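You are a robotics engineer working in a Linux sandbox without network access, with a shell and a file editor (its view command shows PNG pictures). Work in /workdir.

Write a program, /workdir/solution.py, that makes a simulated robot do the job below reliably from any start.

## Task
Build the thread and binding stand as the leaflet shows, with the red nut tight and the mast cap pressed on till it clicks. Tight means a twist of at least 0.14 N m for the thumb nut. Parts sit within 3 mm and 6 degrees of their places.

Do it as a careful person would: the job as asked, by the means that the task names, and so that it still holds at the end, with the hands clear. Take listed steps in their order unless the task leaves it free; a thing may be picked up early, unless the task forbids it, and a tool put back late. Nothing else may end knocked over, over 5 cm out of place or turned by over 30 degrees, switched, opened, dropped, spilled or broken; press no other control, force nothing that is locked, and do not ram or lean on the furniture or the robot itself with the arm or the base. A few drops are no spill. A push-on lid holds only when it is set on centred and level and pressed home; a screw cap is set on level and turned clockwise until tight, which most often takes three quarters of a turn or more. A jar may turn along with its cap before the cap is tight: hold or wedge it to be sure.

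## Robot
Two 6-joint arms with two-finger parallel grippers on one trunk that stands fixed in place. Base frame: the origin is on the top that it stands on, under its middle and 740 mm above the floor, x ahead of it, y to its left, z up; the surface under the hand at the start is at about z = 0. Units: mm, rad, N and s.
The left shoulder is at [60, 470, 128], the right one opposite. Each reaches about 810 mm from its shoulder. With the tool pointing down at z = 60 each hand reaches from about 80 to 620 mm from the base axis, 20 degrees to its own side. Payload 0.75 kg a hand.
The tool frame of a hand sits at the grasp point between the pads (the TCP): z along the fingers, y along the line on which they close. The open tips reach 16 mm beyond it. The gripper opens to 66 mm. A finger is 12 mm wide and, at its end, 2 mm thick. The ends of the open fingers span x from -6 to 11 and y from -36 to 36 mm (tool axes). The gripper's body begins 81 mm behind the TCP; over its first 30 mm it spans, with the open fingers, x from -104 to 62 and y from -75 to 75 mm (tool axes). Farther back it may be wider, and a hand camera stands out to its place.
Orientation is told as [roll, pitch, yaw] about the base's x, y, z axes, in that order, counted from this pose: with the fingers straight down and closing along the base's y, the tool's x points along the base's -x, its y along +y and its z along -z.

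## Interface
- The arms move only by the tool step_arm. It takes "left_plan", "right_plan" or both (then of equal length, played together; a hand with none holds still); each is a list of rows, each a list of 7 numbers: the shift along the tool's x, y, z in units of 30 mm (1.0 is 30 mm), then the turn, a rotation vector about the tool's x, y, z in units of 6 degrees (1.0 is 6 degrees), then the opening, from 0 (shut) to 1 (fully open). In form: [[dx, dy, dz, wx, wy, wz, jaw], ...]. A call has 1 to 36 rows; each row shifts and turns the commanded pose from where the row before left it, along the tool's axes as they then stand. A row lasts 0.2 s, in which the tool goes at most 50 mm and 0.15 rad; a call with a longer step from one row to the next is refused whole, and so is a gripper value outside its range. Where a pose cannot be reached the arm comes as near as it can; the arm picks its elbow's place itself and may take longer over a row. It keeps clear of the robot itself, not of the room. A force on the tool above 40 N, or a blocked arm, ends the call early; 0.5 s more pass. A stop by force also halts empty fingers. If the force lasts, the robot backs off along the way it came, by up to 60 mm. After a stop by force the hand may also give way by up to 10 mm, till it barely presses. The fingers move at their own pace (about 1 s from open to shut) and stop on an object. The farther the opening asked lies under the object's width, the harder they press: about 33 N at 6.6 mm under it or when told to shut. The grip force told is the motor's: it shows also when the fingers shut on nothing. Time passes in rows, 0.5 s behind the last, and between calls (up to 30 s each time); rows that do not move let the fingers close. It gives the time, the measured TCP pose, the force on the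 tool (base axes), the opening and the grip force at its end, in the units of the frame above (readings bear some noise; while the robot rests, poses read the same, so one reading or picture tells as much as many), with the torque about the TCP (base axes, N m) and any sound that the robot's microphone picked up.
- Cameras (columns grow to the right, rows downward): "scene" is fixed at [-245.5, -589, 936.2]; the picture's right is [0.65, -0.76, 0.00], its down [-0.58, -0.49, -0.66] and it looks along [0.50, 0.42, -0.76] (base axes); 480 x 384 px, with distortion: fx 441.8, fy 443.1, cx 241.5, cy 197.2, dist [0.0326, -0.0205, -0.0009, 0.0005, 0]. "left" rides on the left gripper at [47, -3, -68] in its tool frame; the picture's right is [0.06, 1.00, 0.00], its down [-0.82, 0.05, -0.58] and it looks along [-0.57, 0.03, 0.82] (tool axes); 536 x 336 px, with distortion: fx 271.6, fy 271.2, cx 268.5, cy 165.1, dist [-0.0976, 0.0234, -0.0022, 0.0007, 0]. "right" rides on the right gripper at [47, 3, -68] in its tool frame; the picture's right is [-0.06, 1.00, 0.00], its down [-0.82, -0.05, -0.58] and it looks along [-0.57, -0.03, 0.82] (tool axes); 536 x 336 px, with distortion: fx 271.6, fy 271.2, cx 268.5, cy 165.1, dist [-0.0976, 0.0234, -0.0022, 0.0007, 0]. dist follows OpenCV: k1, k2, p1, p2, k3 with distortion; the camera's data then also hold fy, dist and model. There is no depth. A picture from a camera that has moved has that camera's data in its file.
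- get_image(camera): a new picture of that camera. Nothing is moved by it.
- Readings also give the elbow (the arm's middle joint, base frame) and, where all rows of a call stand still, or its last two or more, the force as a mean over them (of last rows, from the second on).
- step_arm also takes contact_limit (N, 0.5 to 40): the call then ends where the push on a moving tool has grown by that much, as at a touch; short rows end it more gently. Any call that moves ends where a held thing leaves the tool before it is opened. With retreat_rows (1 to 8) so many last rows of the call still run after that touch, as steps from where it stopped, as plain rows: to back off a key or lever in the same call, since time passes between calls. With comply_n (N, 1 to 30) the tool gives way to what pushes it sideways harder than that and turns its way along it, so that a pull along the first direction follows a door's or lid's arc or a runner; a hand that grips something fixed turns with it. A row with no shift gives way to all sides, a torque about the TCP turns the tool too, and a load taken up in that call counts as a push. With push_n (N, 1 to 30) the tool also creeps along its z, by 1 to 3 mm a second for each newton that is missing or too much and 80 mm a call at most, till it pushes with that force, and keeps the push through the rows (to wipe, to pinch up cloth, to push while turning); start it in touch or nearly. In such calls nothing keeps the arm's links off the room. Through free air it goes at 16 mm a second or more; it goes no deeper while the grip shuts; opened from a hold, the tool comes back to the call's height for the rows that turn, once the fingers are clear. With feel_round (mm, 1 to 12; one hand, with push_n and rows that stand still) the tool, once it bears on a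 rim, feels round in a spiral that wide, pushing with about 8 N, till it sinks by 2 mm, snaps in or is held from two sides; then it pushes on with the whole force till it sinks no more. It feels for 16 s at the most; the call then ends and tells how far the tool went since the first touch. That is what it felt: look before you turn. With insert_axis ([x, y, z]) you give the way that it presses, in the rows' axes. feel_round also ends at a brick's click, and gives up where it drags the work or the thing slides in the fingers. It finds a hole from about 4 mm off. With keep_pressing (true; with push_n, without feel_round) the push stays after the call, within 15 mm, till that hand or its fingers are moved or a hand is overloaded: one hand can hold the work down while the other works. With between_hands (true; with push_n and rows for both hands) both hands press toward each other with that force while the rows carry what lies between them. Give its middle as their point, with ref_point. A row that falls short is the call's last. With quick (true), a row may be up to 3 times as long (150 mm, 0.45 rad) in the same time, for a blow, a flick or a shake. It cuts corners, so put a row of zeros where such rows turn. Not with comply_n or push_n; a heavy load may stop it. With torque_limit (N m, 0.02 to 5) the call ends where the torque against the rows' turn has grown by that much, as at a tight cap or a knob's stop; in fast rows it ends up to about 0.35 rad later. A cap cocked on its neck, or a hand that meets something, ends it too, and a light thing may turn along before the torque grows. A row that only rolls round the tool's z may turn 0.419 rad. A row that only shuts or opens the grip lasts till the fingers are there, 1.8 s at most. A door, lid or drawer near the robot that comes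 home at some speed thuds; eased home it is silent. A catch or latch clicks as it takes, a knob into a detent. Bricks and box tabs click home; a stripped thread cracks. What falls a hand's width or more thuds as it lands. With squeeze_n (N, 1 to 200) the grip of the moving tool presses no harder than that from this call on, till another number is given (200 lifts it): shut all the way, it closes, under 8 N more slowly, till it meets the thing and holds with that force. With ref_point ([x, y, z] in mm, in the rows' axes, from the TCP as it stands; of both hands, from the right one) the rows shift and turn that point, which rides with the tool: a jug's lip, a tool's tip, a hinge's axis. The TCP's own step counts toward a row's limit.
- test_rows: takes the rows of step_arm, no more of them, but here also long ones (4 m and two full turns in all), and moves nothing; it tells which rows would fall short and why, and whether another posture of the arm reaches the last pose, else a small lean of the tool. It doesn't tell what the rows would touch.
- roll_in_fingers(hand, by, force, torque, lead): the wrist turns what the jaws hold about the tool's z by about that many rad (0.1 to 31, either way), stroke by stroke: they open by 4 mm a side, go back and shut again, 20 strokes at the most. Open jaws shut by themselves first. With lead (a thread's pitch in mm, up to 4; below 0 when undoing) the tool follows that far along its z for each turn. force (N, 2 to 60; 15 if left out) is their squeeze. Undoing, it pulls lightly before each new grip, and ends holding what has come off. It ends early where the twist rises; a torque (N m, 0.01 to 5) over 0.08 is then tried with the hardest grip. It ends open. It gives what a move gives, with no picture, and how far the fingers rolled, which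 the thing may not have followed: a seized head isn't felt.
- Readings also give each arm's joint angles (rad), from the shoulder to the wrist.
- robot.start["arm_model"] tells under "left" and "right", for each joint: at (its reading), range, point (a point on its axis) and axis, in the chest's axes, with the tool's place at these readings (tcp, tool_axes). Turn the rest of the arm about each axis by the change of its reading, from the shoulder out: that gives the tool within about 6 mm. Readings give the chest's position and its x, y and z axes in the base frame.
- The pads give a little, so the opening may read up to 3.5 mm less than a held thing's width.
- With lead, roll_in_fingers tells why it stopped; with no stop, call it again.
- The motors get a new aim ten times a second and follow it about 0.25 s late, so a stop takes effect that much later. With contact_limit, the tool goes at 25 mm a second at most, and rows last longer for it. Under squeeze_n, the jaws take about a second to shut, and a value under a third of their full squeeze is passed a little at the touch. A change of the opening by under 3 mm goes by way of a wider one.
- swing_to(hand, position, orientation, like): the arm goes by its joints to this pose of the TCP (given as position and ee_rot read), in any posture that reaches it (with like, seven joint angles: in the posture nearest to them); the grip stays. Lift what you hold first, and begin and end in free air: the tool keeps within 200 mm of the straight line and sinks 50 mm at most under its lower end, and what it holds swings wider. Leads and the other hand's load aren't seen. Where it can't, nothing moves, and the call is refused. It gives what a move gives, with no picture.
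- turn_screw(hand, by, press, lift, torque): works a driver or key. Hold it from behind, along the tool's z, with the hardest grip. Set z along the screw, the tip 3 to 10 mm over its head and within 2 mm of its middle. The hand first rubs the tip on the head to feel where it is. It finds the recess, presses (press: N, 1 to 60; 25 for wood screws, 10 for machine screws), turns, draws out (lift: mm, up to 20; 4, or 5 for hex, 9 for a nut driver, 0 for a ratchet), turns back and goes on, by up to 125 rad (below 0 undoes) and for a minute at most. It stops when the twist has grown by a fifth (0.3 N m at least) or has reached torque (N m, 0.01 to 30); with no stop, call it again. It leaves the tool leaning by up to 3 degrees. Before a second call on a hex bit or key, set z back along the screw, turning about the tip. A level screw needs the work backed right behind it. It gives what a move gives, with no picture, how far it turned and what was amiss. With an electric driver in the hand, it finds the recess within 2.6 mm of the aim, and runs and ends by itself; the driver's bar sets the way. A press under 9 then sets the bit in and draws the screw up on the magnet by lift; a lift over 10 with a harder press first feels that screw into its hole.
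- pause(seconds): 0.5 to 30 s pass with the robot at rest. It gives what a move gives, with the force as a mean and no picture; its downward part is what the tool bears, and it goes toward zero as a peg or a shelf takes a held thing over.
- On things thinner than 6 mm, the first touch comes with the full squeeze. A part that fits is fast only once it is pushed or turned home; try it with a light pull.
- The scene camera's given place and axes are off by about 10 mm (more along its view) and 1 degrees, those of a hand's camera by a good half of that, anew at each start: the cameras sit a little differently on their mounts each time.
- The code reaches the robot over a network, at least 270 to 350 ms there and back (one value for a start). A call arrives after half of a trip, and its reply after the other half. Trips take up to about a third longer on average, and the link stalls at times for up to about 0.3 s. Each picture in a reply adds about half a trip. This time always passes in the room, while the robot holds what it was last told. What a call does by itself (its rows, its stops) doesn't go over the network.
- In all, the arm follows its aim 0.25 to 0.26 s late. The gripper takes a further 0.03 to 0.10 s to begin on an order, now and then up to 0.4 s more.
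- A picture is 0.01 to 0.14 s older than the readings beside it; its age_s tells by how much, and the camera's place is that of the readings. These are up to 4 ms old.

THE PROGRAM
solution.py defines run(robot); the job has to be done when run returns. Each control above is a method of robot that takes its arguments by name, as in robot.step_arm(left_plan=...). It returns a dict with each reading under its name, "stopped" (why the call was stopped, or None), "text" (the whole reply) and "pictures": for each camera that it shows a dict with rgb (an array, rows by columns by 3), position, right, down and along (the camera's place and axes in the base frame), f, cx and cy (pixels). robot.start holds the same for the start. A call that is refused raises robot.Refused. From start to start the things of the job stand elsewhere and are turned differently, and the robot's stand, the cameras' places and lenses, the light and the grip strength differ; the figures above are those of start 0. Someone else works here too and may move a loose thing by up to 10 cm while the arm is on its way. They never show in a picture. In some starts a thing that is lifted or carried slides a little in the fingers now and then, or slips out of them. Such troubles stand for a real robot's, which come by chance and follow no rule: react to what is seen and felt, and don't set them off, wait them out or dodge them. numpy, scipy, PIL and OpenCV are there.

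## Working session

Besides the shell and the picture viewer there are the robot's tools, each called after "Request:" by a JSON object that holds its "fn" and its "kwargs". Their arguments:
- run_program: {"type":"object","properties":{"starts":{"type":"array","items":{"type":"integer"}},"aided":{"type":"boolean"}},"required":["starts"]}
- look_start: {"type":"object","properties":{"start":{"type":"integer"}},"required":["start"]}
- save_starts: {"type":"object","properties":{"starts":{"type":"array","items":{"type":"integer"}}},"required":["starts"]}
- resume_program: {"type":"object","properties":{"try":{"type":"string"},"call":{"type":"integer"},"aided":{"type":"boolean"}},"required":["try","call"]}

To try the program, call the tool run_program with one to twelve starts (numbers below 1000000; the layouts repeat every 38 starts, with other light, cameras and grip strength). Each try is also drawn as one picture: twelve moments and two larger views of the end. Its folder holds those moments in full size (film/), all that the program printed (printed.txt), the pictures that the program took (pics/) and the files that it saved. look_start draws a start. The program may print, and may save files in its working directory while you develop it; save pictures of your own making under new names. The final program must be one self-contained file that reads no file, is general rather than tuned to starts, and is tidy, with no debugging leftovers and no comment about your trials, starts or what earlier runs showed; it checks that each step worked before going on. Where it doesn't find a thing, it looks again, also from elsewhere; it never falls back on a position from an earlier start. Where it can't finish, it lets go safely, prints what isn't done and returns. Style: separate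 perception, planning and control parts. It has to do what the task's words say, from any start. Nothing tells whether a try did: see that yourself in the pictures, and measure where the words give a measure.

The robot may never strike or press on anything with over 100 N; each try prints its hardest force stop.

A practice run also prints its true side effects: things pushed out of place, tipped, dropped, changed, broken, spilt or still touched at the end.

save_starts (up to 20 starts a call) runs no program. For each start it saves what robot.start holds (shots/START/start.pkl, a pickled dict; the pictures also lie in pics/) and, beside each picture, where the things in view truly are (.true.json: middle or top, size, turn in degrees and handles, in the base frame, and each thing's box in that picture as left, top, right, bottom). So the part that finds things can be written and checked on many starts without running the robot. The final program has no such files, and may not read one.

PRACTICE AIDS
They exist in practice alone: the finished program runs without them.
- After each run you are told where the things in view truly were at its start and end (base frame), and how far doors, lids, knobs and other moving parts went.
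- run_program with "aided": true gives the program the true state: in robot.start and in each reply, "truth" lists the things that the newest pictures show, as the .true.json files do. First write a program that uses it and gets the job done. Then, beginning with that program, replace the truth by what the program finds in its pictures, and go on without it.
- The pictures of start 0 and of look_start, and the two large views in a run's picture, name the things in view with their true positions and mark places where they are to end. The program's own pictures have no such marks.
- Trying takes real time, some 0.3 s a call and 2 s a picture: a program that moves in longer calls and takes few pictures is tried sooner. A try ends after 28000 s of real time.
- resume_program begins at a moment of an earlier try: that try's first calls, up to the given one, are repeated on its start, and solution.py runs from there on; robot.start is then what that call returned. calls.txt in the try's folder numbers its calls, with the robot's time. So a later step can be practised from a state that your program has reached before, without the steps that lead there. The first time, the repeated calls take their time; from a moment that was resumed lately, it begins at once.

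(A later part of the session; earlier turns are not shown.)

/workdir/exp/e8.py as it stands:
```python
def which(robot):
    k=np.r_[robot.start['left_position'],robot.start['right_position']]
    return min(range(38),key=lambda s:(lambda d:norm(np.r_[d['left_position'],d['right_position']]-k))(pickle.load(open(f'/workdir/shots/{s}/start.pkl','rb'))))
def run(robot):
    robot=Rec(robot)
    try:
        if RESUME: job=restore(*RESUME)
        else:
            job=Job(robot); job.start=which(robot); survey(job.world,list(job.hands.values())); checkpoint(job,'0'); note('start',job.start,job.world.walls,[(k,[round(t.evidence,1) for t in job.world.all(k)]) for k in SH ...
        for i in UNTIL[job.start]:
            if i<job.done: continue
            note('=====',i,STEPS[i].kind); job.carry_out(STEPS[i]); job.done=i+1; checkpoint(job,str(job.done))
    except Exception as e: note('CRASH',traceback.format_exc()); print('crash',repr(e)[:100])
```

```bash
cd /workdir && ls && wc -l src/*.py && cat mk.sh && cat exp/e7.py && cat dev/wrap.py && cat exp/tools.py
```

```text
__pycache__
a1.txt
base.py
cam0.py
dev
exp
mk.sh
mont.py
pics
runs
shots
solution.py
src
start0
t.py
t2.py
tab.py
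tr.sh
v
   164 src/10_basics.py
   277 src/20_shapes.py
   218 src/30_camera.py
   172 src/35_world.py
   382 src/38_scene.py
   107 src/50_space.py
   157 src/55_grips.py
    43 src/58_views.py
   206 src/70_control.py
    62 src/80_survey.py
   326 src/85_skills.py
   114 src/90_job.py
  2228 total
#!/bin/bash
# mk.sh experiment until [run checkpoint]: builds solution.py for development
cd /workdir; cat src/[0-9]*.py dev/wrap.py exp/tools.py exp/$1.py > solution.py
echo "UNTIL=$2" >> solution.py
if [ -n "$3" ]; then echo "RESUME=('$3','$4')" >> solution.py; grep "CHECKPOINT $4 " runs/$3/trace.txt; else echo "RESUME=None" >> solution.py; fi
python -m py_compile solution.py
exec(open('/workdir/exp/e8.py').read().split('def run')[0])
def run(robot):
    robot=Rec(robot)
    try:
        if RESUME: job=restore(*RESUME)
        else:
            job=Job(robot); job.start=which(robot); note('start',job.start); survey(job.world,list(job.hands.values())); checkpoint(job,'0'); note('start',job.start,job.world.walls,[(k,[round(t.evidence,1) for t in job.world.all(k)]) for k in SHAPES if job.world.all(k)])
        for i in (UNTIL.get(job.start,range(19)) if isinstance(UNTIL,dict) else range(UNTIL)):
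            if i<job.done: continue
            note('=====',i,STEPS[i].kind); job.carry_out(STEPS[i]); job.done=i+1; checkpoint(job,str(job.done))
        for h in job.hands.values(): rest(h)
        print('all done')
    except Exception as e: note('CRASH',traceback.format_exc()); print('crash',repr(e)[:100])


# ---- development wrapper: logs calls, saves checkpoints, resumes ----
import pickle, sys, time, types, traceback
np.set_printoptions(precision=2, suppress=True, linewidth=200)
class _Un(pickle.Unpickler):
    def find_class(s, m, n): return globals()[n] if m == 'sol' else super().find_class(m, n)
    def persistent_load(s, k): return _REC[0] if k == 'robot' else SHAPES[k]
class _Pk(pickle.Pickler):
    def persistent_id(s, o):
        if isinstance(o, Rec): return 'robot'
        if isinstance(o, Shape): return next((k for k, v in SHAPES.items() if v is o), None)
_REC = [None]
class Rec:
    def __init__(s, robot, n=0):
        s.r, s.n, s.start, s.Refused = robot, n, robot.start, robot.Refused; _REC[0] = s
        s.f = open('calls.pkl', 'wb'); s.t = open('trace.txt', 'w'); s.put('start', {}, robot.start)
    def put(s, name, kw, r):
        pickle.dump((s.n, name, kw, r), s.f); s.f.flush()
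    def __getattr__(s, name):
        def call(**kw):
            s.n += 1
            try: r = getattr(s.r, name)(**kw)
            except s.Refused as e: s.put(name, kw, {'refused': str(e)}); note('REFUSED', name, e); raise
            s.put(name, kw, r); return r
        return call
def note(*a):
    r = _REC[0]; print(r.n, *[round(float(x), 3) if isinstance(x, (float, np.floating)) else x for x in a], file=r.t, flush=True)
def checkpoint(job, name):
    m = sys.modules.setdefault('sol', types.ModuleType('sol'))
    for k, v in list(globals().items()):
        if isinstance(v, type) and v.__module__ in (globals().get('__name__'), 'builtins', 'sol') and k[0] != '_' and v.__qualname__ == k:
            v.__module__ = 'sol'; setattr(m, k, v)
    _Pk(open('ck_%s.pkl' % name, 'wb')).dump((_REC[0].n, job)); note('CHECKPOINT', name, 'cpu', time.process_time())
def restore(run, name):
    n, job = _Un(open('/workdir/runs/%s/ck_%s.pkl' % (run, name), 'rb')).load()
    if _REC[0]: _REC[0].n = n
    return job
_follow=Hand.follow
def follow(self,postures,free=True,onward=False):
    q0=self.model.joints; b=self.bias.copy(); _follow(self,postures,free,onward); e=self.model.joints-postures[-1]
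    d=self.pose[:3,3]-forward(self.model.shoulder,postures[-1])[:3,3]
    pickle.dump((self.side,q0,np.array(postures),self.sense.copy(),b,self.model.load,e,free and (self.held.kind if self.held else 'none')),open('moves.pkl','ab'))
    note('   move',self.side,len(postures),'err',d,'F',self.reply[self.side+'_ft_force'],self.model.opening)
Hand.follow=follow
def look(self,*subjects):
    p=self.picture(); seen=self.world.absorb(p,subjects); n=_REC[0].n
    cv2.imwrite('o_%03d.jpg'%n,show(p,2)); held=[(t.kind,t.local[:3,3],t.local[:2,2]*57) for t in self.world.things if t.place=='hand']
    note('   look',self.side,len(seen),'failed',[k for f,ok,k in p.fits if not ok and k[:3]!='new'],[k for f,ok,k in p.fits if ok and k[:3]=='new'],*(held[0] if held else ()))
    return seen
Hand.look=look
_ti=Hand.take_in
def take_in(self,r):
    odd=[l for l in r['text'].split('\n') if l.split(':')[0] not in r and l.strip()]
    if odd or r['stopped']: note('  TEXT',r['stopped'],'|'.join(odd)[:500])
    return _ti(self,r)
Hand.take_in=take_in
def overlay(pic,fits,k=2):
    im=cv2.resize(np.clip(pic.image,0,255).astype(np.uint8)[...,::-1],None,fx=k,fy=k,interpolation=cv2.INTER_CUBIC)
    for f,ok,label in fits:
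        if not len(f.local): continue
        U=pic.project(to_world(f.frame,f.local))
        for u in U[::2]: cv2.circle(im,tuple(((u+.5)*k*16-8).astype(int)),12,(255,0,255) if ok else (0,0,255),-1,cv2.LINE_AA,4)
        cv2.putText(im,label,tuple((U.mean(0)*k+[8,-8]).astype(int)),0,.5,(255,0,0),1)
    return im
def show(pic,k=1): return overlay(pic,[(f,ok,'%s %.2f %.0f'%(n,f.support,f.surprise)) for f,ok,n in pic.fits if ok or n[:3]!='new'],k)
```

```bash
cd /workdir && cat src/10_basics.py src/20_shapes.py src/30_camera.py
```

```text
import math
from collections import namedtuple
from contextlib import suppress
from copy import copy
from functools import reduce

import cv2
import numpy as np
from scipy.sparse.csgraph import dijkstra
from scipy.spatial.distance import cdist
from scipy.spatial.transform import Rotation

# ======================================================================================
# Geometry and kinematics (mm and rad; poses are 4 x 4 matrices in the base frame)
# ======================================================================================

UP = np.array([0.0, 0.0, 1.0])
TOOL_DOWN = np.diag([-1.0, 1.0, -1.0])


def turn(vector):
    return cv2.Rodrigues(np.asarray(vector, float))[0]


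def turn_vector(rotation):
    return Rotation.from_matrix(rotation).as_rotvec()


def about(axis, angle):
    """Rotation matrices about a coordinate axis (0, 1 or 2) for any array of angles."""
    angle = np.asarray(angle, float)
    i, j = (axis + 1) % 3, (axis + 2) % 3
    out = np.zeros(angle.shape + (3, 3))
    out[..., axis, axis] = 1
    out[..., i, i] = out[..., j, j] = np.cos(angle)
    out[..., j, i] = np.sin(angle)
    out[..., i, j] = -out[..., j, i]
    return out


def pose(position=(0, 0, 0), rotation=np.eye(3)):
    position = np.asarray(position, float)
    out = np.zeros(np.broadcast_shapes(position.shape[:-1], rotation.shape[:-2]) + (4, 4))
    out[..., :3, :3], out[..., :3, 3], out[..., 3, 3] = rotation, position, 1
    return out


def inverse(frame):
    return np.linalg.inv(frame)


def shifted(frame, shift):
    out = frame.copy()
    out[..., :3, 3] += shift
    return out


def to_world(frame, points):
    return np.asarray(points, float) @ frame[:3, :3].T + frame[:3, 3]


def to_local(frame, points):
    return (points - frame[:3, 3]) @ frame[:3, :3]


def skew(v):
    return np.array([[0, -v[2], v[1]], [v[2], 0, -v[0]], [-v[1], v[0], 0]])


def norm(vectors):
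    return np.linalg.norm(vectors, axis=-1)


def wrap(angle, period=2 * np.pi):
    return (angle + period / 2) % period - period / 2


def yaw_of(frame):
    return math.atan2(frame[1, 0] - frame[0, 1], frame[0, 0] + frame[1, 1])


def tilt_of(frame):
    return math.acos(np.clip(frame[2, 2], -1, 1))


def tool_rotation(heading, lean=0.0):
    """Fingers down and closing across the heading; a positive lean points them forward."""
    return about(2, heading) @ about(1, -np.asarray(lean)) @ TOOL_DOWN


def blend(start, end, steps):
    """Poses along the straight line from start (left out) to end."""
    share = np.arange(1, steps + 1)[:, None] / steps
    vector = turn_vector(start[:3, :3].T @ end[:3, :3])
    return pose(start[:3, 3] + share * (end[:3, 3] - start[:3, 3]),
                start[:3, :3] @ Rotation.from_rotvec(share * vector).as_matrix())


def gap_between(start, end):
    """Distance and angle between two poses."""
    return norm(end[:3, 3] - start[:3, 3]), norm(turn_vector(start[:3, :3].T @ end[:3, :3]))


UPPER_ARM = np.array([59.55, 0.0, 300.0])
FOREARM = 300.0
HAND = 199.75
JOINT_LOW = np.array([-3.0, -1.75, 0.33, -2.9, 0.22, -2.95])
JOINT_HIGH = np.array([3.0, 1.17, 3.0, 2.9, 2.12, 2.95])
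JOINT_AXES = (2, 1, 1, 2, 1, 2)


def link_frames(shoulder, joints):
    """Poses of the six links and of the TCP, for one posture or many."""
    joints = np.asarray(joints, float)
    offsets = (shoulder, (0, 0, 0), UPPER_ARM, (0, 0, FOREARM), (0, 0, 0), (0, 0, 0))
    frames = [np.eye(4)]
    for i, axis in enumerate(JOINT_AXES):
        frames.append(frames[-1] @ pose(offsets[i], about(axis, joints[..., i])))
    frames.append(frames[-1] @ pose((0, 0, HAND)))
    return np.stack(frames[1:], axis=-3)


def forward(shoulder, joints):
    return link_frames(shoulder, joints)[..., 6, :, :]


def solve_joints(shoulder, tool):
    """Elbow-up joint angles for one tool pose or many; NaN where the arm is too short."""
    wrist = tool[..., :3, 3] - HAND * tool[..., :3, 2] - shoulder
    waist = np.arctan2(wrist[..., 1], wrist[..., 0])
    upper, crank = norm(UPPER_ARM), math.atan2(UPPER_ARM[0], UPPER_ARM[2])
    cosine = (norm(wrist) ** 2 - upper ** 2 - FOREARM ** 2) / (2 * upper * FOREARM)
    bend = np.arccos(np.where(np.abs(cosine) <= 1, cosine, np.nan))
    lift = (np.arctan2(norm(wrist[..., :2]), wrist[..., 2]) - crank
            - np.arctan2(FOREARM * np.sin(bend), upper + FOREARM * np.cos(bend)))
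    rest = np.swapaxes(about(2, waist) @ about(1, lift + bend + crank), -1, -2) @ tool[..., :3, :3]
    return np.stack([waist, lift, bend + crank, np.arctan2(rest[..., 1, 2], rest[..., 0, 2]),
                     np.arccos(np.clip(rest[..., 2, 2], -1, 1)),
                     np.arctan2(rest[..., 2, 1], -rest[..., 2, 0])], axis=-1)


def joint_room(joints):
    """How far postures stay inside the joint ranges; below zero outside or out of reach."""
    return np.nan_to_num(np.minimum(joints - JOINT_LOW, JOINT_HIGH - joints), nan=-1).min(axis=-1)


def joint_twists(frames):
    """Twist (shift of the origin, turn) of everything behind each joint, per rad: 6 x 6."""
    axes = np.array([frames[i, :3, axis] for i, axis in enumerate(JOINT_AXES)])
    return np.hstack([np.cross(frames[:6, :3, 3], axes), axes]).T


LINK_WEIGHTS = ((1, 7.85, (42, 0, 214)), (2, 3.14, (0, 0, 105)), (3, 4.02, (0, 0, -50)),
                (4, 1.18, (0, 0, 45)), (5, 6.38, (-12, 0, 85)))


def joint_loads(frames, push=0.0):
    """Torque on each joint, in N m, from the arm's weight and from the hand pushing down with so many N."""
    twists = joint_twists(frames)
    torques = np.zeros(6)
    for link, weight, centre in (*LINK_WEIGHTS, (6, -push, (0, 0, 20))):
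        rise = twists[2] + np.cross(twists[3:].T, to_world(frames[link], centre))[:, 2]
        torques[:link + 1] -= 1e-3 * weight * rise[:link + 1]
    return torques


# ======================================================================================
# Shapes of the parts (origin: middle of the underside, z up)
# ======================================================================================

RIM, FLANK, LINE = range(3)


class Shape:
    """Edges that a camera can see, and the solid rounds and boxes that hide things."""

    def __init__(self):
        self.edges, self.styles, self.rounds, self.boxes = [], [], [], []

    def edge(self, style, start, end, arc=(0, 2 * np.pi), faint=False):
        """start and end are (x, y, z, radius); a faint edge shows only in silhouette."""
        self.edges.append([*start, *end])
        self.styles.append([style, *arc, faint])
        return self

    def rim(self, z, radius, x=0, y=0, **options):
        return self.edge(RIM, (x, y, z, radius), (x, y, z, radius), **options)

    def line(self, start, end, faint=False):
        return self.edge(LINE, (*start, 0), (*end, 0), faint=faint)

    def lathe(self, *profile, x=0, y=0, sharp=(), plain=()):
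        """A turned body from (z, radius) points; sharp rims always show, plain ones never."""
        for i, (z, radius) in enumerate(profile):
            if i not in plain:
                self.rim(z, radius, x, y, faint=i not in sharp)
        for (z0, r0), (z1, r1) in zip(profile, profile[1:]):
            self.rounds.append([x, y, z0, r0, z1, r1])
            self.edge(FLANK, (x, y, z0, r0), (x, y, z1, r1))
        return self

    def puck(self, height, radius, bevel):
        return self.lathe((0, radius - bevel), (bevel, radius), (height - bevel, radius),
                          (height, radius - bevel))

    def frame(self, z, half_x, half_y, x=0, y=0):
        corners = [(x + i * half_x, y + j * half_y, z) for i, j in ((-1, -1), (1, -1), (1, 1), (-1, 1))]
        for start, end in zip(corners, corners[1:] + corners[:1]):
            self.line(start, end)
        return self

    def box(self, z0, z1, half_x, half_y, x=0, y=0, foot=True):
        self.boxes.append([x - half_x, y - half_y, z0, x + half_x, y + half_y, z1])
        for z in (z1, z0)[:1 + foot]:
            self.frame(z, half_x, half_y, x, y)
        for i in (-half_x, half_x):
            for j in (-half_y, half_y):
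                self.line((x + i, y + j, z0), (x + i, y + j, z1))
        return self

    def join(self, other, x, y, z):
        self.edges += list(other.edges + (x, y, z, 0) * 2)
        self.styles += list(other.styles)
        self.rounds += list(other.rounds + (x, y, z, 0, z, 0))
        self.boxes += list(other.boxes + (x, y, z) * 2)
        return self

    def done(self):
        self.edges, self.styles = np.array(self.edges, float), np.array(self.styles, float)
        self.rounds = np.array(self.rounds, float).reshape(-1, 6)
        self.boxes = np.array(self.boxes, float).reshape(-1, 6)
        angles = np.linspace(0, 2 * np.pi, 24, endpoint=False)
        ring = np.c_[np.cos(angles), np.sin(angles), 0 * angles]
        self.hulls = [np.vstack([ring * r0 + (x, y, z0), ring * r1 + (x, y, z1)])
                      for x, y, z0, r0, z1, r1 in self.rounds]
        self.hulls += [np.array([(x, y, z) for x in box[0::3] for y in box[1::3] for z in box[2::3]])
                       for box in self.boxes]
        points = np.vstack(self.hulls + [self.edges[:, :3], self.edges[:, 4:7]])
        self.low, self.high = points.min(axis=0), points.max(axis=0)
        self.centre = (self.low + self.high) / 2
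        self.radius = norm(points - self.centre).max()
        return self

    def hides(self, points, eye, margin=0.12, span=(0.0, 1.0)):
        """Which points have a solid, shrunk by the margin, on their way to the eye."""
        way = eye - points
        way = np.where(np.abs(way) < 1e-9, 1e-9, way)
        x, y, z0, r0, z1, r1 = self.rounds.T[:, :, None]
        ends = np.stack([z0 + margin - points[:, 2], z1 - margin - points[:, 2]]) / way[:, 2]
        first, last = np.maximum(ends.min(axis=0), span[0]), np.minimum(ends.max(axis=0), span[1])
        slope = (r1 - r0) / (z1 - z0)
        dx, dy, radius = points[:, 0] - x, points[:, 1] - y, r0 - margin + slope * (points[:, 2] - z0)
        a = way[:, 0] ** 2 + way[:, 1] ** 2 - (slope * way[:, 2]) ** 2
        b = dx * way[:, 0] + dy * way[:, 1] - radius * slope * way[:, 2]
        c = dx ** 2 + dy ** 2 - radius ** 2
        nearest = np.clip(-b / np.where(np.abs(a) < 1e-9, 1e-9, a), first, last)
        depth = np.minimum.reduce([a * t * t + 2 * b * t + c for t in (first, last, nearest)])
        ends = np.stack([self.boxes[:, None, :3] + margin - points,
                         self.boxes[:, None, 3:] - margin - points]) / way
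        return (((depth < 0) & (first < last)).any(axis=0)
                | (np.maximum(ends.min(axis=0).max(axis=2), span[0])
                   < np.minimum(ends.max(axis=0).min(axis=2), span[1])).any(axis=0))

    def distance(self, points):
        """How far each point lies outside the solids."""
        x, y, z0, r0, z1, r1 = self.rounds.T[:, :, None]
        level = np.clip(points[:, 2], z0, z1)
        outside = np.hypot(points[:, 0] - x, points[:, 1] - y) - r0 - (r1 - r0) * (level - z0) / (z1 - z0)
        beyond = points - np.clip(points, self.boxes[:, None, :3], self.boxes[:, None, 3:])
        return np.vstack([np.hypot(np.maximum(outside, 0), points[:, 2] - level), norm(beyond)]).min(axis=0)

    def outline(self, eye, pitch):
        """Edge points seen from the eye, about pitch rad apart, and their directions."""
        samples = [np.zeros((0, 3))]
        for i, (edge, (style, first, last, _)) in enumerate(zip(self.edges, self.styles)):
            sight = eye - (edge[:3] + edge[4:7]) / 2
            distance = math.sqrt(sight @ sight)
            if style == RIM:
                count = int(np.clip(edge[3] * (last - first) / distance / pitch, 4, 120))
                angles = first + (np.arange(count) + 0.5) / count * (last - first)
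                samples.append(np.c_[np.full(count, i), np.zeros(count), angles])
                continue
            along = edge[4:7] - edge[:3]
            length = math.sqrt(max(along @ along - (along @ sight / distance) ** 2, 0))
            count = int(min(length / distance / pitch, 80))
            angles = [0.0]
            if style == FLANK:
                sight = eye - edge[:3]
                cosine = (edge[3] + (edge[7] - edge[3]) / along[2] * sight[2]) / (norm(sight[:2]) + 1e-9)
                angles = [math.atan2(sight[1], sight[0]) + side * math.acos(cosine)
                          for side in (-1, 1) if abs(cosine) < 0.95]
            for angle in angles if count > 1 else ():
                samples.append(np.c_[np.full(count - 1, i), np.arange(1, count) / count, np.full(count - 1, angle)])
        index, share, angle = np.vstack(samples).T
        edges, styles = self.edges[index.astype(int)], self.styles[index.astype(int)]

        def point(share, angle):
            middle = edges[:, :4] + share[:, None] * (edges[:, 4:] - edges[:, :4])
            return middle[:, :3] + middle[:, 3:] * np.c_[np.cos(angle), np.sin(angle), 0 * angle]

        points, on_rim = point(share, angle), styles[:, 0] == RIM
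        directions = point(share + 1e-3 * ~on_rim, angle + 1e-3 * on_rim) - points
        shown = ~self.hides(points, eye) & ~((styles[:, 3] > 0) & self.hides(points, eye, span=(-1.0, 0.0)))
        return points[shown], directions[shown] / norm(directions[shown])[:, None]


OUTER_PIN_Y, MAST_Y, INNER_PIN_Y, STUD_Y = 144.7, 82.7, 20.7, -122.4
BASE_TOP, PIN_SOCKET_TOP, MAST_SOCKET_TOP, BOSS_TOP, SHAFT_TOP, STUD_TOP = 15.0, 32.8, 43.0, 24.0, 85.0, 97.0
MAST_SHOULDER, MAST_LENGTH, PIN_LENGTH, RACK_FLOOR = 226.0, 246.0, 100.0, 6.0
RACK_PIN_YS = (-48.0, -96.0)
LEAFLET_LEAN = 0.545
FITTINGS = (("socket", OUTER_PIN_Y), ("socket", INNER_PIN_Y), ("mast socket", MAST_Y), ("stud", STUD_Y))


def deck_shape():
    """The base without its fittings."""
    shape, half_x, half_y = Shape(), 37.4, 177.2
    for z0, z1, radius in ((3.9, 14, 20.2), (14, BASE_TOP, 19.4)):
        shape.boxes += [[-half_x - radius, -half_y, z0, half_x + radius, half_y, z1],
                        [-half_x, -half_y - radius, z0, half_x, half_y + radius, z1]]
        shape.rounds += [[i * half_x, j * half_y, z0, radius, z1, radius] for i in (-1, 1) for j in (-1, 1)]
    for z, radius in ((3.9, 20.2), (14, 20.2), (BASE_TOP, 19.4)):
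        for k, (i, j) in enumerate(((1, 1), (-1, 1), (-1, -1), (1, -1))):
            shape.rim(z, radius, i * half_x, j * half_y, arc=(k * np.pi / 2, (k + 1) * np.pi / 2), faint=True)
        for i in (-1, 1):
            shape.line((i * (half_x + radius), -half_y, z), (i * (half_x + radius), half_y, z), faint=True)
            shape.line((-half_x, i * (half_y + radius), z), (half_x, i * (half_y + radius), z), faint=True)
    return shape


def stud_shape():
    shape = Shape()
    for z0, z1, radius in ((BASE_TOP, BOSS_TOP, 14.8), (BOSS_TOP, SHAFT_TOP, 5), (SHAFT_TOP, STUD_TOP, 4)):
        shape.lathe((z0 - BASE_TOP, radius), (z1 - BASE_TOP, radius), plain=[0], sharp=[1])
    return shape


def guide_shape():
    shape = Shape().box(0, 12, 9.8, 9.8).frame(12, 4.4, 4.4)
    shape.boxes.append([-4.7, -62.1, 0, 4.7, 62.1, 12])
< truncated lines 341-389 >
...([4.0, 0.0, 15.5])        # middle of the fingertips' ends, in the tool frame


def finger_places(points, opening):
    """The points of both fingers at an opening."""
    return [(np.asarray(points, float) + (0, opening / 2, 0)) * (1, side, 1) for side in (-1, 1)]


def jaws_shape(opening):
    shape = Shape()
    for start, end in np.vstack(finger_places(FINGER_EDGES, opening)):
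        shape.line(start + 0.1 * (end - start), end - 0.1 * (end - start))
    return shape.done()


# Slices of a finger (z, x from, x to, y from, y to, balls) and balls (x, y, z, radius), in tool axes
FINGER_SLICES = ((13.5, -1.5, 9.5, 0, 3, 3), (8, -3.5, 10.5, 0.7, 5, 3), (1, -6, 12, 1.4, 8, 3),
                 (-9, -10, 13.5, 2.4, 12.5, 3), (-21, -14, 16, 3.6, 17.5, 3), (-36, -20, 19, 5, 24, 3),
                 (-54, -28, 26, 6, 38, 2), (-72, -28, 26, 6, 42, 2))
HAND_BALLS = np.array([(x, y, -98, 18) for x in (-14, 14) for y in (-36, -12, 12, 36)]
                      + [(0, 0, -130, 36), (0, 0, -165, 34), (0, 0, -200, 38), (48, 0, -80, 20),
                         (-48, 0, -112, 22), (-82, -7, -105, 23), (-82, 7, -105, 23)], float)
ARM_BALLS = ([(1, 0, 0, z, 44) for z in range(60, 301, 60)] + [(2, 0, 0, z, 42) for z in range(0, 300, 50)])


def finger_balls(opening):
    balls = np.array([(x, (y0 + y1 + opening) / 2, z, (y1 - y0) / 2) for z, x0, x1, y0, y1, count in FINGER_SLICES
                      for x in np.linspace(x0 + (y1 - y0) / 2, x1 - (y1 - y0) / 2, count)])
    return np.vstack([balls, balls * (1, -1, 1, 1)])


def arm_balls(frames, tool_balls):
    """Centres (postures, balls, 3) and radii of the balls that stand for an arm."""
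    links = np.array([ball[0] for ball in ARM_BALLS] + [6] * len(tool_balls))
    balls = np.vstack([np.array(ARM_BALLS, float)[:, 1:], tool_balls])
    frames = frames.reshape(-1, 7, 4, 4)[:, links]
    return np.einsum("knij,nj->kni", frames[..., :3, :3], balls[:, :3]) + frames[..., :3, 3], balls[:, 3]


class Balls:
    """An arm as something that hides things."""

    def __init__(self, centres, radii):
        self.centres, self.radii = centres, radii
        self.centre = centres.mean(axis=0)
        self.radius = (norm(centres - self.centre) + radii).max()

    def hides(self, points, eye, margin=0.0):
        way, offsets = points - eye, self.centres - eye
        lengths = (way * way).sum(axis=1)[:, None]
        along = way @ offsets.T
        share = np.clip(along / lengths, 0, 1)
        return ((offsets ** 2).sum(axis=1) - 2 * share * along + share ** 2 * lengths < (self.radii - 3 * margin) ** 2).any(axis=1)


# ======================================================================================
# Perception 1: pictures, and fitting a shape's edges to them
# ======================================================================================

def grown(mask, pixels):
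    return cv2.dilate(mask, cv2.getStructuringElement(cv2.MORPH_ELLIPSE, (2 * pixels + 1,) * 2))


class Picture:
    """A picture with its lens. `pose` is the camera's best known pose, `told` the robot's own figure."""

    def __init__(self, camera, data, opening=0.0, other_arm=None):
        self.camera, self.opening, self.other_arm, self.fits = camera, opening, other_arm, []
        self.focal = np.array([data["f"], data.get("fy", data["f"])])
        self.middle = np.array([data["cx"], data["cy"]])
        self.lens = np.array(data.get("dist", np.zeros(5)), float)
        axes = Rotation.from_matrix(np.array([data["right"], data["down"], data["along"]], float).T)
        self.told = self.pose = self.tool = pose(data["position"], axes.as_matrix())
        image = cv2.GaussianBlur(np.asarray(data["rgb"], np.float32), (0, 0), 0.6)
        self.size = np.array(image.shape[1::-1])
        bright = image.reshape(-1, 3)[::7]
        bright = bright[bright.min(axis=1) >= np.percentile(bright.min(axis=1), 70)]
        self.analyse(image * (200 / np.maximum(np.median(bright, axis=0), 60)))

    def analyse(self, image):
        self.image, self.blocked = image, np.zeros(image.shape[:2], np.uint8)
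        red, green, blue = np.log(image + 8).transpose(2, 0, 1)
        self.shades = np.stack([red - green, blue - green, np.log((image.mean(axis=2) + 8) / 208)], axis=-1)
        smooth = cv2.GaussianBlur(image, (0, 0), 0.9)
        across, down = (cv2.Sobel(smooth, -1, i, 1 - i) / 8 for i in (1, 0))
        self.structure = np.stack([(a * b).mean(axis=2) for a, b in
                                   ((across, across), (across, down), (down, down))], axis=-1)

    @property
    def eye(self):
        return self.pose[:3, 3]

    def pixels(self, local):
        depth = np.maximum(local[..., 2], 5)
        x, y = np.clip(local[..., 0] / depth, -1.6, 1.6), np.clip(local[..., 1] / depth, -1.2, 1.2)
        k1, k2, p1, p2, k3 = self.lens
        r2 = x * x + y * y
        gain = 1 + r2 * (k1 + r2 * (k2 + r2 * k3))
        return self.middle + self.focal * np.stack([x * gain + 2 * p1 * x * y + p2 * (r2 + 2 * x * x),
                                                    y * gain + p1 * (r2 + 2 * y * y) + 2 * p2 * x * y], axis=-1)

    def project(self, points):
        return self.pixels(to_local(self.pose, points))

    def slopes(self, points):
        """Pixels, and their change per mm along the base axes: (n, 2) and (n, 2, 3)."""
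        pixels = self.project(points)
        return pixels, np.stack([(self.project(points + 0.01 * axis) - pixels) * 100 for axis in np.eye(3)], axis=-1)

    def at_height(self, pixels, z):
        """Where the pixels' rays meet a level plane; NaN for rays that do not."""
        matrix = np.array([[self.focal[0], 0, self.middle[0]], [0, self.focal[1], self.middle[1]], [0, 0, 1]])
        flat = cv2.undistortPoints(np.array(pixels, float).reshape(-1, 1, 2), matrix, self.lens)[:, 0]
        rays = np.c_[flat, np.ones(len(flat))] @ self.pose[:3, :3].T
        reach = (z - self.eye[2]) / np.where(np.abs(rays[:, 2]) < 1e-6, np.nan, rays[:, 2])
        return self.eye + rays * np.where(reach > 0, reach, np.nan)[:, None]

    def shows(self, points, masked=True, border=4):
        local = to_local(self.pose, points)
        pixels = self.pixels(local)
        inside = ((pixels >= border) & (pixels <= self.size - 1 - border)).all(axis=-1) & (local[..., 2] > 25)
        spots = np.rint(pixels * inside[..., None]).astype(int)
        return inside & (self.blocked[spots[..., 1], spots[..., 0]] * masked == 0)

    def spans_gap(self, points, directions):
        """Which edge points run across the gap between the fingers, where these cannot hide them."""
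        local = to_local(self.tool, points)
        return ((np.abs(local[:, 1]) < self.opening / 2 + 1) & (local[:, 2] < PAD[2])
                & (np.abs(directions @ self.tool[:3, 1]) > 0.4))

    def silhouette(self, hulls, frame):
        mask = np.zeros_like(self.blocked)
        for hull in hulls:
            local = to_local(self.pose, to_world(frame, hull))
            if local[:, 2].max() > 10:
                corners = np.rint(self.pixels(local) * 8).astype(np.int32)
                cv2.fillConvexPoly(mask, cv2.convexHull(corners), 1, shift=3)
        return mask

    def block_fingers(self, tool, margin):
        self.tool = tool
        hulls = [hull for corners in FINGER_HULLS for hull in finger_places(corners, self.opening)]
        shares = np.linspace(0, 1, 8)[:, None, None, None]
        hulls = [(hull[:, None] * shares + hull * (1 - shares)).reshape(-1, 3) for hull in hulls]
        self.blocked |= grown(self.silhouette(hulls, tool), margin)

    def arm_silhouette(self):
        mask = np.zeros_like(self.blocked)
        local = to_local(self.pose, self.other_arm.centres)
        for centre, pixel, radius in zip(local, self.pixels(local), self.other_arm.radii):
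            if centre[2] > radius:
                cv2.circle(mask, np.rint(pixel).astype(int).tolist(), int(1.25 * (radius + 2) * self.focal[0] / centre[2]), 1, -1)
        return mask

    def edge_quality(self, pixels, normals, masked):
        """How well the picture has an edge across each normal; clutter counts as nothing."""
        spots = np.clip(np.rint(pixels).astype(int), 0, self.size - 1)
        xx, xy, yy = np.moveaxis(self.structure[spots[..., 1], spots[..., 0]], -1, 0)
        across = normals[..., 0] ** 2 * xx + 2 * normals[..., 0] * normals[..., 1] * xy + normals[..., 1] ** 2 * yy
        excess = np.sqrt(np.maximum(across, 0)) - 1.5 * np.sqrt(np.maximum(xx + yy - across, 0))
        return np.tanh(excess / 5) * (self.blocked[spots[..., 1], spots[..., 0]] * masked == 0)

    def nearest_edges(self, pixels, normals, reach):
        """Offset along each normal to the best edge within reach, and its contrast per pixel."""
        steps = np.arange(-reach - 1, reach + 1.01, 0.5)
        profile = 0
        for side in (-0.8, 0, 0.8):
            spots = (pixels + side * normals[:, ::-1] * (1, -1))[:, None] + steps[:, None] * normals[:, None]
            profile = profile + cv2.remap(self.image, spots.astype(np.float32), None, cv2.INTER_CUBIC,
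                                          borderMode=cv2.BORDER_REPLICATE) / 3
        slope, steps = norm(profile[:, 2:] - profile[:, :-2]) / math.sqrt(3), steps[1:-1]
        peaks = (slope[:, 1:-1] >= slope[:, :-2]) & (slope[:, 1:-1] > slope[:, 2:])
        merit = peaks * np.sqrt(slope[:, 1:-1]) * np.exp(-0.5 * (steps[1:-1] / (0.6 * reach)) ** 2)
        rows, best = np.arange(len(pixels)), merit.argmax(axis=1) + 1
        before, peak, after = (slope[rows, best + i] for i in (-1, 0, 1))
        offsets = steps[best] + 0.25 * (before - after) / np.minimum(before - 2 * peak + after, -1e-6)
        found = merit.max(axis=1) > 0
        return np.where(found, offsets, 0), np.where(found, peak, 0)


class Fit:
    """Fits a shape to a picture's edges. `spread` is the covariance of its pose relative to the camera
    (shift of its origin, then turn, in base axes); `blockers` are (shape, pose) that may hide it."""

    def __init__(self, picture, shape, frame, spread, blockers=()):
        self.picture, self.shape, self.start, self.spread = picture, shape, frame, spread
        self.blockers = [(solid, where) for solid, where in blockers if self.may_hide(solid, where)]
        self.blockers.append((picture.other_arm, np.eye(4)))
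        self.change = np.zeros(6)
        self.support, self.match, self.surprise = 0.0, 0.0, 0.0
        self.trace()

    @property
    def frame(self):
        return pose(self.start[:3, 3] + self.change[:3], turn(self.change[3:]) @ self.start[:3, :3])

    def may_hide(self, solid, where):
        sights = [to_world(frame, shape.centre) - self.picture.eye
                  for shape, frame in ((self.shape, self.start), (solid, where))]
        near, far = norm(sights[0]), norm(sights[1])
        apart = math.acos(np.clip(sights[0] @ sights[1] / near / far, -1, 1))
        return apart < 1.5 * (self.shape.radius / near + solid.radius / far) + 0.05

    def trace(self):
        """Works out which edge points should show."""
        picture, frame = self.picture, self.frame
        eye = to_local(frame, picture.eye)
        local, directions = self.shape.outline(eye, min(2.5 / picture.focal[0], 0.2 * self.shape.radius / norm(eye)))
        points = to_world(frame, local)
        between = picture.spans_gap(points, directions @ frame[:3, :3].T)
        keep = picture.shows(points, ~between)
        for solid, where in self.blockers:
            keep[keep] = ~solid.hides(to_local(where, points[keep]), to_local(where, picture.eye), margin=-0.5)
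        self.share = keep.sum() / max(len(keep), 1)
        self.local, self.directions, self.between = local[keep], directions[keep], between[keep]

    def linearise(self):
        """Pixels and normals of the edge points, and each pixel's change with the pose: (n, 2, 6)."""
        frame = self.frame
        points = to_world(frame, self.local)
        pixels, slopes = self.picture.slopes(points)
        tangents = np.einsum("nij,nj->ni", slopes, self.directions @ frame[:3, :3].T)
        normals = tangents[:, ::-1] * (-1, 1) / (norm(tangents)[:, None] + 1e-9)
        return pixels, normals, np.concatenate([slopes, np.cross((points - frame[:3, 3])[:, None], slopes)], axis=-1)

    def seek(self):
        """Moves the outline in its three least certain ways to where it meets the edges best."""
        stride = max(1, len(self.local) // 120)
        pixels, normals, rates, masked = (values[::stride] for values in (*self.linearise(), ~self.between))
        variances, axes = np.linalg.eigh(self.spread)
        root = axes * np.sqrt(np.maximum(variances, 0))
        rows = np.einsum("ni,nij->nj", normals, rates)
        ways = root @ np.linalg.svd(rows @ root, full_matrices=False)[2][:3].T
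        swings = np.percentile(np.abs(rows @ ways), 95, axis=0) + 1e-6
        reach = np.minimum(3.5 * swings, 50)
        if reach.max() < 2.5:
            return
        step = 1.3
        while np.prod(2 * (reach // step) + 1) > 12000:
            step *= 1.15
        grid = np.stack(np.meshgrid(*(np.arange(-count, count + 1) * step / swing
                                      for count, swing in zip(reach // step, swings))), axis=-1).reshape(-1, 3)
        grid = grid[norm(grid) < 3.7]
        moved = pixels + (grid @ (rates @ ways).reshape(-1, 3).T).reshape(len(grid), -1, 2)
        merit = self.picture.edge_quality(moved, normals, masked).mean(axis=1) - 0.012 * norm(grid) ** 2
        self.change = self.change + ways @ grid[merit.argmax()]
        self.trace()

    def refine(self, reaches=(3, 2, 1.5)):
        """Gauss-Newton on the nearest edges. Leaves the measurement as `weight` and `pull`."""
        for reach in reaches:
            if len(self.local) < 10:
                return False
            pixels, normals, _ = self.linearise()
            offsets, contrast = self.picture.nearest_edges(pixels, normals, reach)
            targets = pixels + offsets[:, None] * normals
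            trust = np.clip((contrast - 1.5) / 10, 0, 1) * 3 / reach ** 2
            for _ in range(3):
                pixels, _, rates = self.linearise()
                misses = ((targets - pixels) * normals).sum(axis=1)
                rows = np.einsum("ni,nij->nj", normals, rates)
                weights = trust / (1 + (misses / (0.35 * reach)) ** 2)
                self.weight = rows.T @ (rows * weights[:, None])
                self.pull = rows.T @ (weights * (misses + rows @ self.change))
                self.change = self.spread @ np.linalg.solve(np.eye(6) + self.weight @ self.spread, self.pull)
            if reach > 2:
                self.trace()
        self.support = float(np.mean((np.abs(misses) < 0.9) & (contrast > 2.5)))
        self.match = float(np.mean(np.exp(-(misses / 0.8) ** 2) * np.tanh(contrast / 5)))
        self.surprise = float(self.change @ np.linalg.solve(self.spread + 1e-9 * np.eye(6), self.change))
        return True
```

```bash
cd /workdir && sed -n 170,232p src/20_shapes.py; cat src/35_world.py
```

```text
        shape.lathe((z0 - BASE_TOP, radius), (z1 - BASE_TOP, radius), plain=[0], sharp=[1])
    return shape


def guide_shape():
    shape = Shape().box(0, 12, 9.8, 9.8).frame(12, 4.4, 4.4)
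    shape.boxes.append([-4.7, -62.1, 0, 4.7, 62.1, 12])
    for side in (-1, 1):
        shape.lathe((0, 8.5), (12, 8.5), y=side * 62.1, sharp=[0]).rim(12, 4.2, y=side * 62.1)
        for x in (-4.7, 4.7):
            for z in (0, 12):
                shape.line((x, side * 9.8, z), (x, side * 55, z), faint=True)
    return shape


def cone_shape():
    shape = Shape().lathe((10, 34), (102, 24.6), (108, 16), sharp=[0], plain=[2])
    return shape.lathe((108, 12), (120, 12), sharp=[0, 1]).rim(120, 9)


SHAPES = {kind: shape.done() for kind, shape in {
    "deck": deck_shape(),
    "socket": Shape().lathe((0, 11.8), (17.5, 11.8), plain=[0], sharp=[1]).rim(17.5, 4.1),
    "mast socket": Shape().box(0, 28, 10.9, 10.9).frame(28, 6.4, 6.4),
    "stud": stud_shape(),
    "rack": Shape().box(0, 31.4, 28.2, 45.9, y=-69.8).box(RACK_FLOOR, 38.4, 14.7, 14.7),
    "leaflet": Shape().box(0, 297, 1.5, 210, x=1.5),
    "arm foot": Shape().lathe((0, 108), (75, 98)).lathe((75, 62), (130, 62)).box(0, 60, 60, 45, x=-140),
    "post": Shape().lathe((0, 52), (70, 52), (130, 30)),
    "pin": Shape().lathe((0, 3.2), (0.8, 4), (PIN_LENGTH - 0.8, 4), (PIN_LENGTH, 3.2)),
    "plate": Shape().puck(2.9, 46, 0.3).lathe((2.9, 10.9), (15, 10.9), sharp=[0, 1]).rim(15, 4.25),
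    "foam": Shape().puck(9, 28.9, 0.6).rim(9, 11.7),
    "holder": Shape().lathe((0, 15.3), (35, 13.1), (41, 11), sharp=[0, 2]).rim(41, 4.3),
    "blue cone": cone_shape(),
    "yellow cone": cone_shape(),
    "felt": Shape().puck(8, 20, 0.9).rim(8, 5.3),
    "disc": Shape().puck(3.9, 65, 0.3).lathe((3.9, 17.9), (15, 17.9), plain=[0], sharp=[1]).rim(15, 5.2),
    "roll": Shape().puck(22, 48, 1.3).rim(22, 22.6).rim(22, 19.5),
    "collar": Shape().puck(12, 12, 0.9).rim(12, 5.3),
    "nut": Shape().lathe((0, 10), (3.8, 10), plain=[1]).lathe((3.8, 15.7), (14.8, 15.7), (16, 14.5)).rim(16, 3.9),
    "mast": Shape().box(0, MAST_SHOULDER, 6, 6).box(MAST_SHOULDER, MAST_LENGTH, 4, 4, foot=False),
    "guide": guide_shape(),
    "cap": Shape().lathe((0, 8.8), (11.6, 8.8), (14.7, 7.4), sharp=[0]),
}.items()}
SHAPES["base"] = reduce(lambda shape, fitting: shape.join(SHAPES[fitting[0]], 0, fitting[1], BASE_TOP),
                        FITTINGS, deck_shape()).done()

# A finger, from the middle of the closed jaws (tool axes): the edges that the hand's camera
# sees, and the corners of its blade and root.
FINGER_EDGES = np.array([[(8.5, 1.15, 15.15), (16.1, 18.35, -23.3)], [(9.0, 0, 14.4), (-1.1, -0.1, 14.3)],
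                         [(-0.7, -0.25, 16.0), (-18.3, 4.7, -32.5)]])
FINGER_HULLS = ([(9, 0, 15.5), (8.5, 1.3, 15.5), (-1, -0.2, 15.5), (20.5, 28, -45), (20, 5, -45),
                 (-30, 7.5, -62), (-30, 36, -62)],
                [(x, y, z) for x, z in ((19, -40), (26, -47), (26, -60), (-25, -62)) for y in (6.5, 42)])
FULL_OPENING = 66.0
PAD = np.array([4.0, 0.0, 15.5])        # middle of the fingertips' ends, in the tool frame


def finger_places(points, opening):
    """The points of both fingers at an opening."""
    return [(np.asarray(points, float) + (0, opening / 2, 0)) * (1, side, 1) for side in (-1, 1)]




# ======================================================================================
# Perception 2: one Kalman filter for the arms' reading errors and the poses of all things
# ======================================================================================

SHOULDERS = {"left": np.array([60.0, 470.0, 128.0]), "right": np.array([60.0, -470.0, 128.0])}
OTHER = {"left": "right", "right": "left"}


def tool_reading(reply, side):
    return pose(reply[side + "_position"], Rotation.from_euler("xyz", reply[side + "_ee_rot"]).as_matrix() @ TOOL_DOWN)


def twist_at(point):
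    """Carries a twist from the base's origin to a point."""
    return np.block([[np.eye(3), -skew(point)], [np.zeros((3, 3)), np.eye(3)]])


class Filter:
    def __init__(self):
        self.mean, self.spread = np.zeros(0), np.zeros((0, 0))

    def add(self, deviations):
        part = slice(len(self.mean), len(self.mean) + len(deviations))
        self.mean = np.pad(self.mean, (0, len(deviations)))
        self.spread = np.pad(self.spread, (0, len(deviations)))
        self.forget(part, deviations)
        return part

    def forget(self, part, deviations):
        self.spread[part, :] = self.spread[:, part] = 0
        self.loosen(part, deviations)

    def loosen(self, part, deviations):
        self.spread[part, part] += np.diag(np.square(deviations))

    def fade(self, part, kept, deviations):
        """Lets states drift back toward zero with the given standing deviations."""
        self.mean[part] *= kept
        self.spread[part, :] *= kept[:, None]
        self.spread[:, part] *= kept
        self.loosen(part, deviations * np.sqrt(1 - kept ** 2))

    def measure(self, rates, weight, pull):
        """Takes in a measurement in information form; rates tell how the states change it."""
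        cross = self.spread @ rates.T
        gain = cross @ np.linalg.inv(np.eye(len(weight)) + weight @ rates @ cross)
        self.mean = self.mean + gain @ pull
        self.spread = self.spread - gain @ weight @ cross.T
        self.spread = (self.spread + self.spread.T) / 2


class Body:
    """Something with a pose that hangs, with six error states, on a parent (None: the table)."""

    def __init__(self, states, parent, local, deviations):
        self.states, self.part = states, states.add(deviations)
        self.parent, self.anchor = parent, local

    def hang(self, parent, local, deviations):
        self.parent, self.anchor = parent, local
        self.states.mean[self.part] = 0
        self.states.forget(self.part, deviations)

    def pass_to(self, parent, deviations):
        """Changes the parent where the body stands, and keeps what is known about it."""
        where, rates = self.pose, self.rates()
        self.parent, self.anchor = parent, (where if parent is None else inverse(parent.pose) @ where)
        self.states.mean[self.part] = 0
        change = np.eye(len(self.states.mean))
        change[self.part] = np.linalg.solve(self.rates()[:, self.part], rates - (parent.rates() if parent else 0))
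        self.states.spread = change @ self.states.spread @ change.T
        self.states.loosen(self.part, deviations)

    def shake(self, frame, deviations):
        """Allows that the body has moved by so much along and about the axes of a frame."""
        twists = twist_at(-frame[:3, 3]) @ np.kron(np.eye(2), frame[:3, :3]) * deviations
        errors = np.linalg.solve(self.rates()[:, self.part], twists)
        self.states.spread[self.part, self.part] += errors @ errors.T

    def move_to(self, frame):
        """Puts the body at a pose and leaves the doubt about it as it is."""
        self.anchor = inverse(self.parent.pose) @ frame if self.parent else frame
        self.states.mean[self.part] = 0

    @property
    def local(self):
        error = self.states.mean[self.part]
        return self.anchor @ pose(error[:3], turn(error[3:]))

    @property
    def pose(self):
        return self.parent.pose @ self.local if self.parent else self.local

    @property
    def position(self):
        return self.pose[:3, 3]

    def rates(self):
        """Twist of the body per unit of each state."""
        rates = self.parent.rates() if self.parent else np.zeros((6, len(self.states.mean)))
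        where = self.pose
        axes = where[:3, :3] @ turn(-self.states.mean[self.part][3:])
        rates[:, self.part] = twist_at(-where[:3, 3]) @ np.kron(np.eye(2), axes)
        return rates


class ArmModel:
    """Where an arm truly is: its readings plus joint offsets, flex under weight, play and a shifted foot."""

    OFFSETS = np.array([0.012, 0.008, 0.007, 0.04, 0.03, 0.045])
    FLEX = np.array([1e-4, 0.0015, 0.002, 0.005, 0.004, 0.004])
    PLAY = np.array([0.0012, 0.0012, 0.0018, 0.004, 0.004, 0.004])

    def __init__(self, states, side, reply):
        self.states, self.side = states, side
        self.offsets, self.flex, self.play = (states.add(d) for d in (self.OFFSETS, self.FLEX, self.PLAY))
        self.foot = states.add([6, 4, 3])
        states.mean[self.flex][4] = -0.005
        self.reading = solve_joints(SHOULDERS[side], tool_reading(reply, side))
        self.load = self.torques(self.reading)
        self.cache = (None, None)
        self.mount = inverse(tool_reading(reply, side)) @ Picture(side, reply["pictures"][side]).told
        self.camera = Body(states, self, self.mount, [4, 4.5, 7.5, 0.008, 0.008, 0.007])
        self.opening = reply[side + "_opening"]

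    def torques(self, joints, push=0.0):
        return joint_loads(link_frames(SHOULDERS[self.side], joints), push)

    def read(self, tool):
        joints = solve_joints(SHOULDERS[self.side], tool)
        if np.isfinite(joints).all():
            moved = np.abs(joints - self.reading)
            self.states.fade(self.play, np.exp(-moved / 0.3 - moved.max() / 1.5), self.PLAY)
            self.reading, self.load = joints, self.torques(joints)

    def errors(self, load):
        mean = self.states.mean
        return mean[self.offsets] + mean[self.play] + mean[self.flex] * load

    @property
    def joints(self):
        return self.reading + self.errors(self.load)

    @property
    def shoulder(self):
        return SHOULDERS[self.side] + self.states.mean[self.foot]

    @property
    def frames(self):
        shoulder, joints = self.shoulder, self.joints
        key = (*shoulder, *joints)
        if key != self.cache[0]:
            self.cache = (key, link_frames(shoulder, joints))
        return self.cache[1]

    @property
    def pose(self):
        return self.frames[6]

    def rates(self):
        rates, twists = np.zeros((6, len(self.states.mean))), joint_twists(self.frames)
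        rates[:, self.offsets] = rates[:, self.play] = twists
        rates[:, self.flex] = twists * self.load
        rates[:3, self.foot] = np.eye(3)
        return rates

    def balls(self, postures=None):
        frames = self.frames if postures is None else link_frames(self.shoulder, np.nan_to_num(postures))
        centres, radii = arm_balls(frames, np.vstack([HAND_BALLS, finger_balls(self.opening)]))
        return Balls(centres.reshape(-1, 3), np.tile(radii, len(centres)))
```

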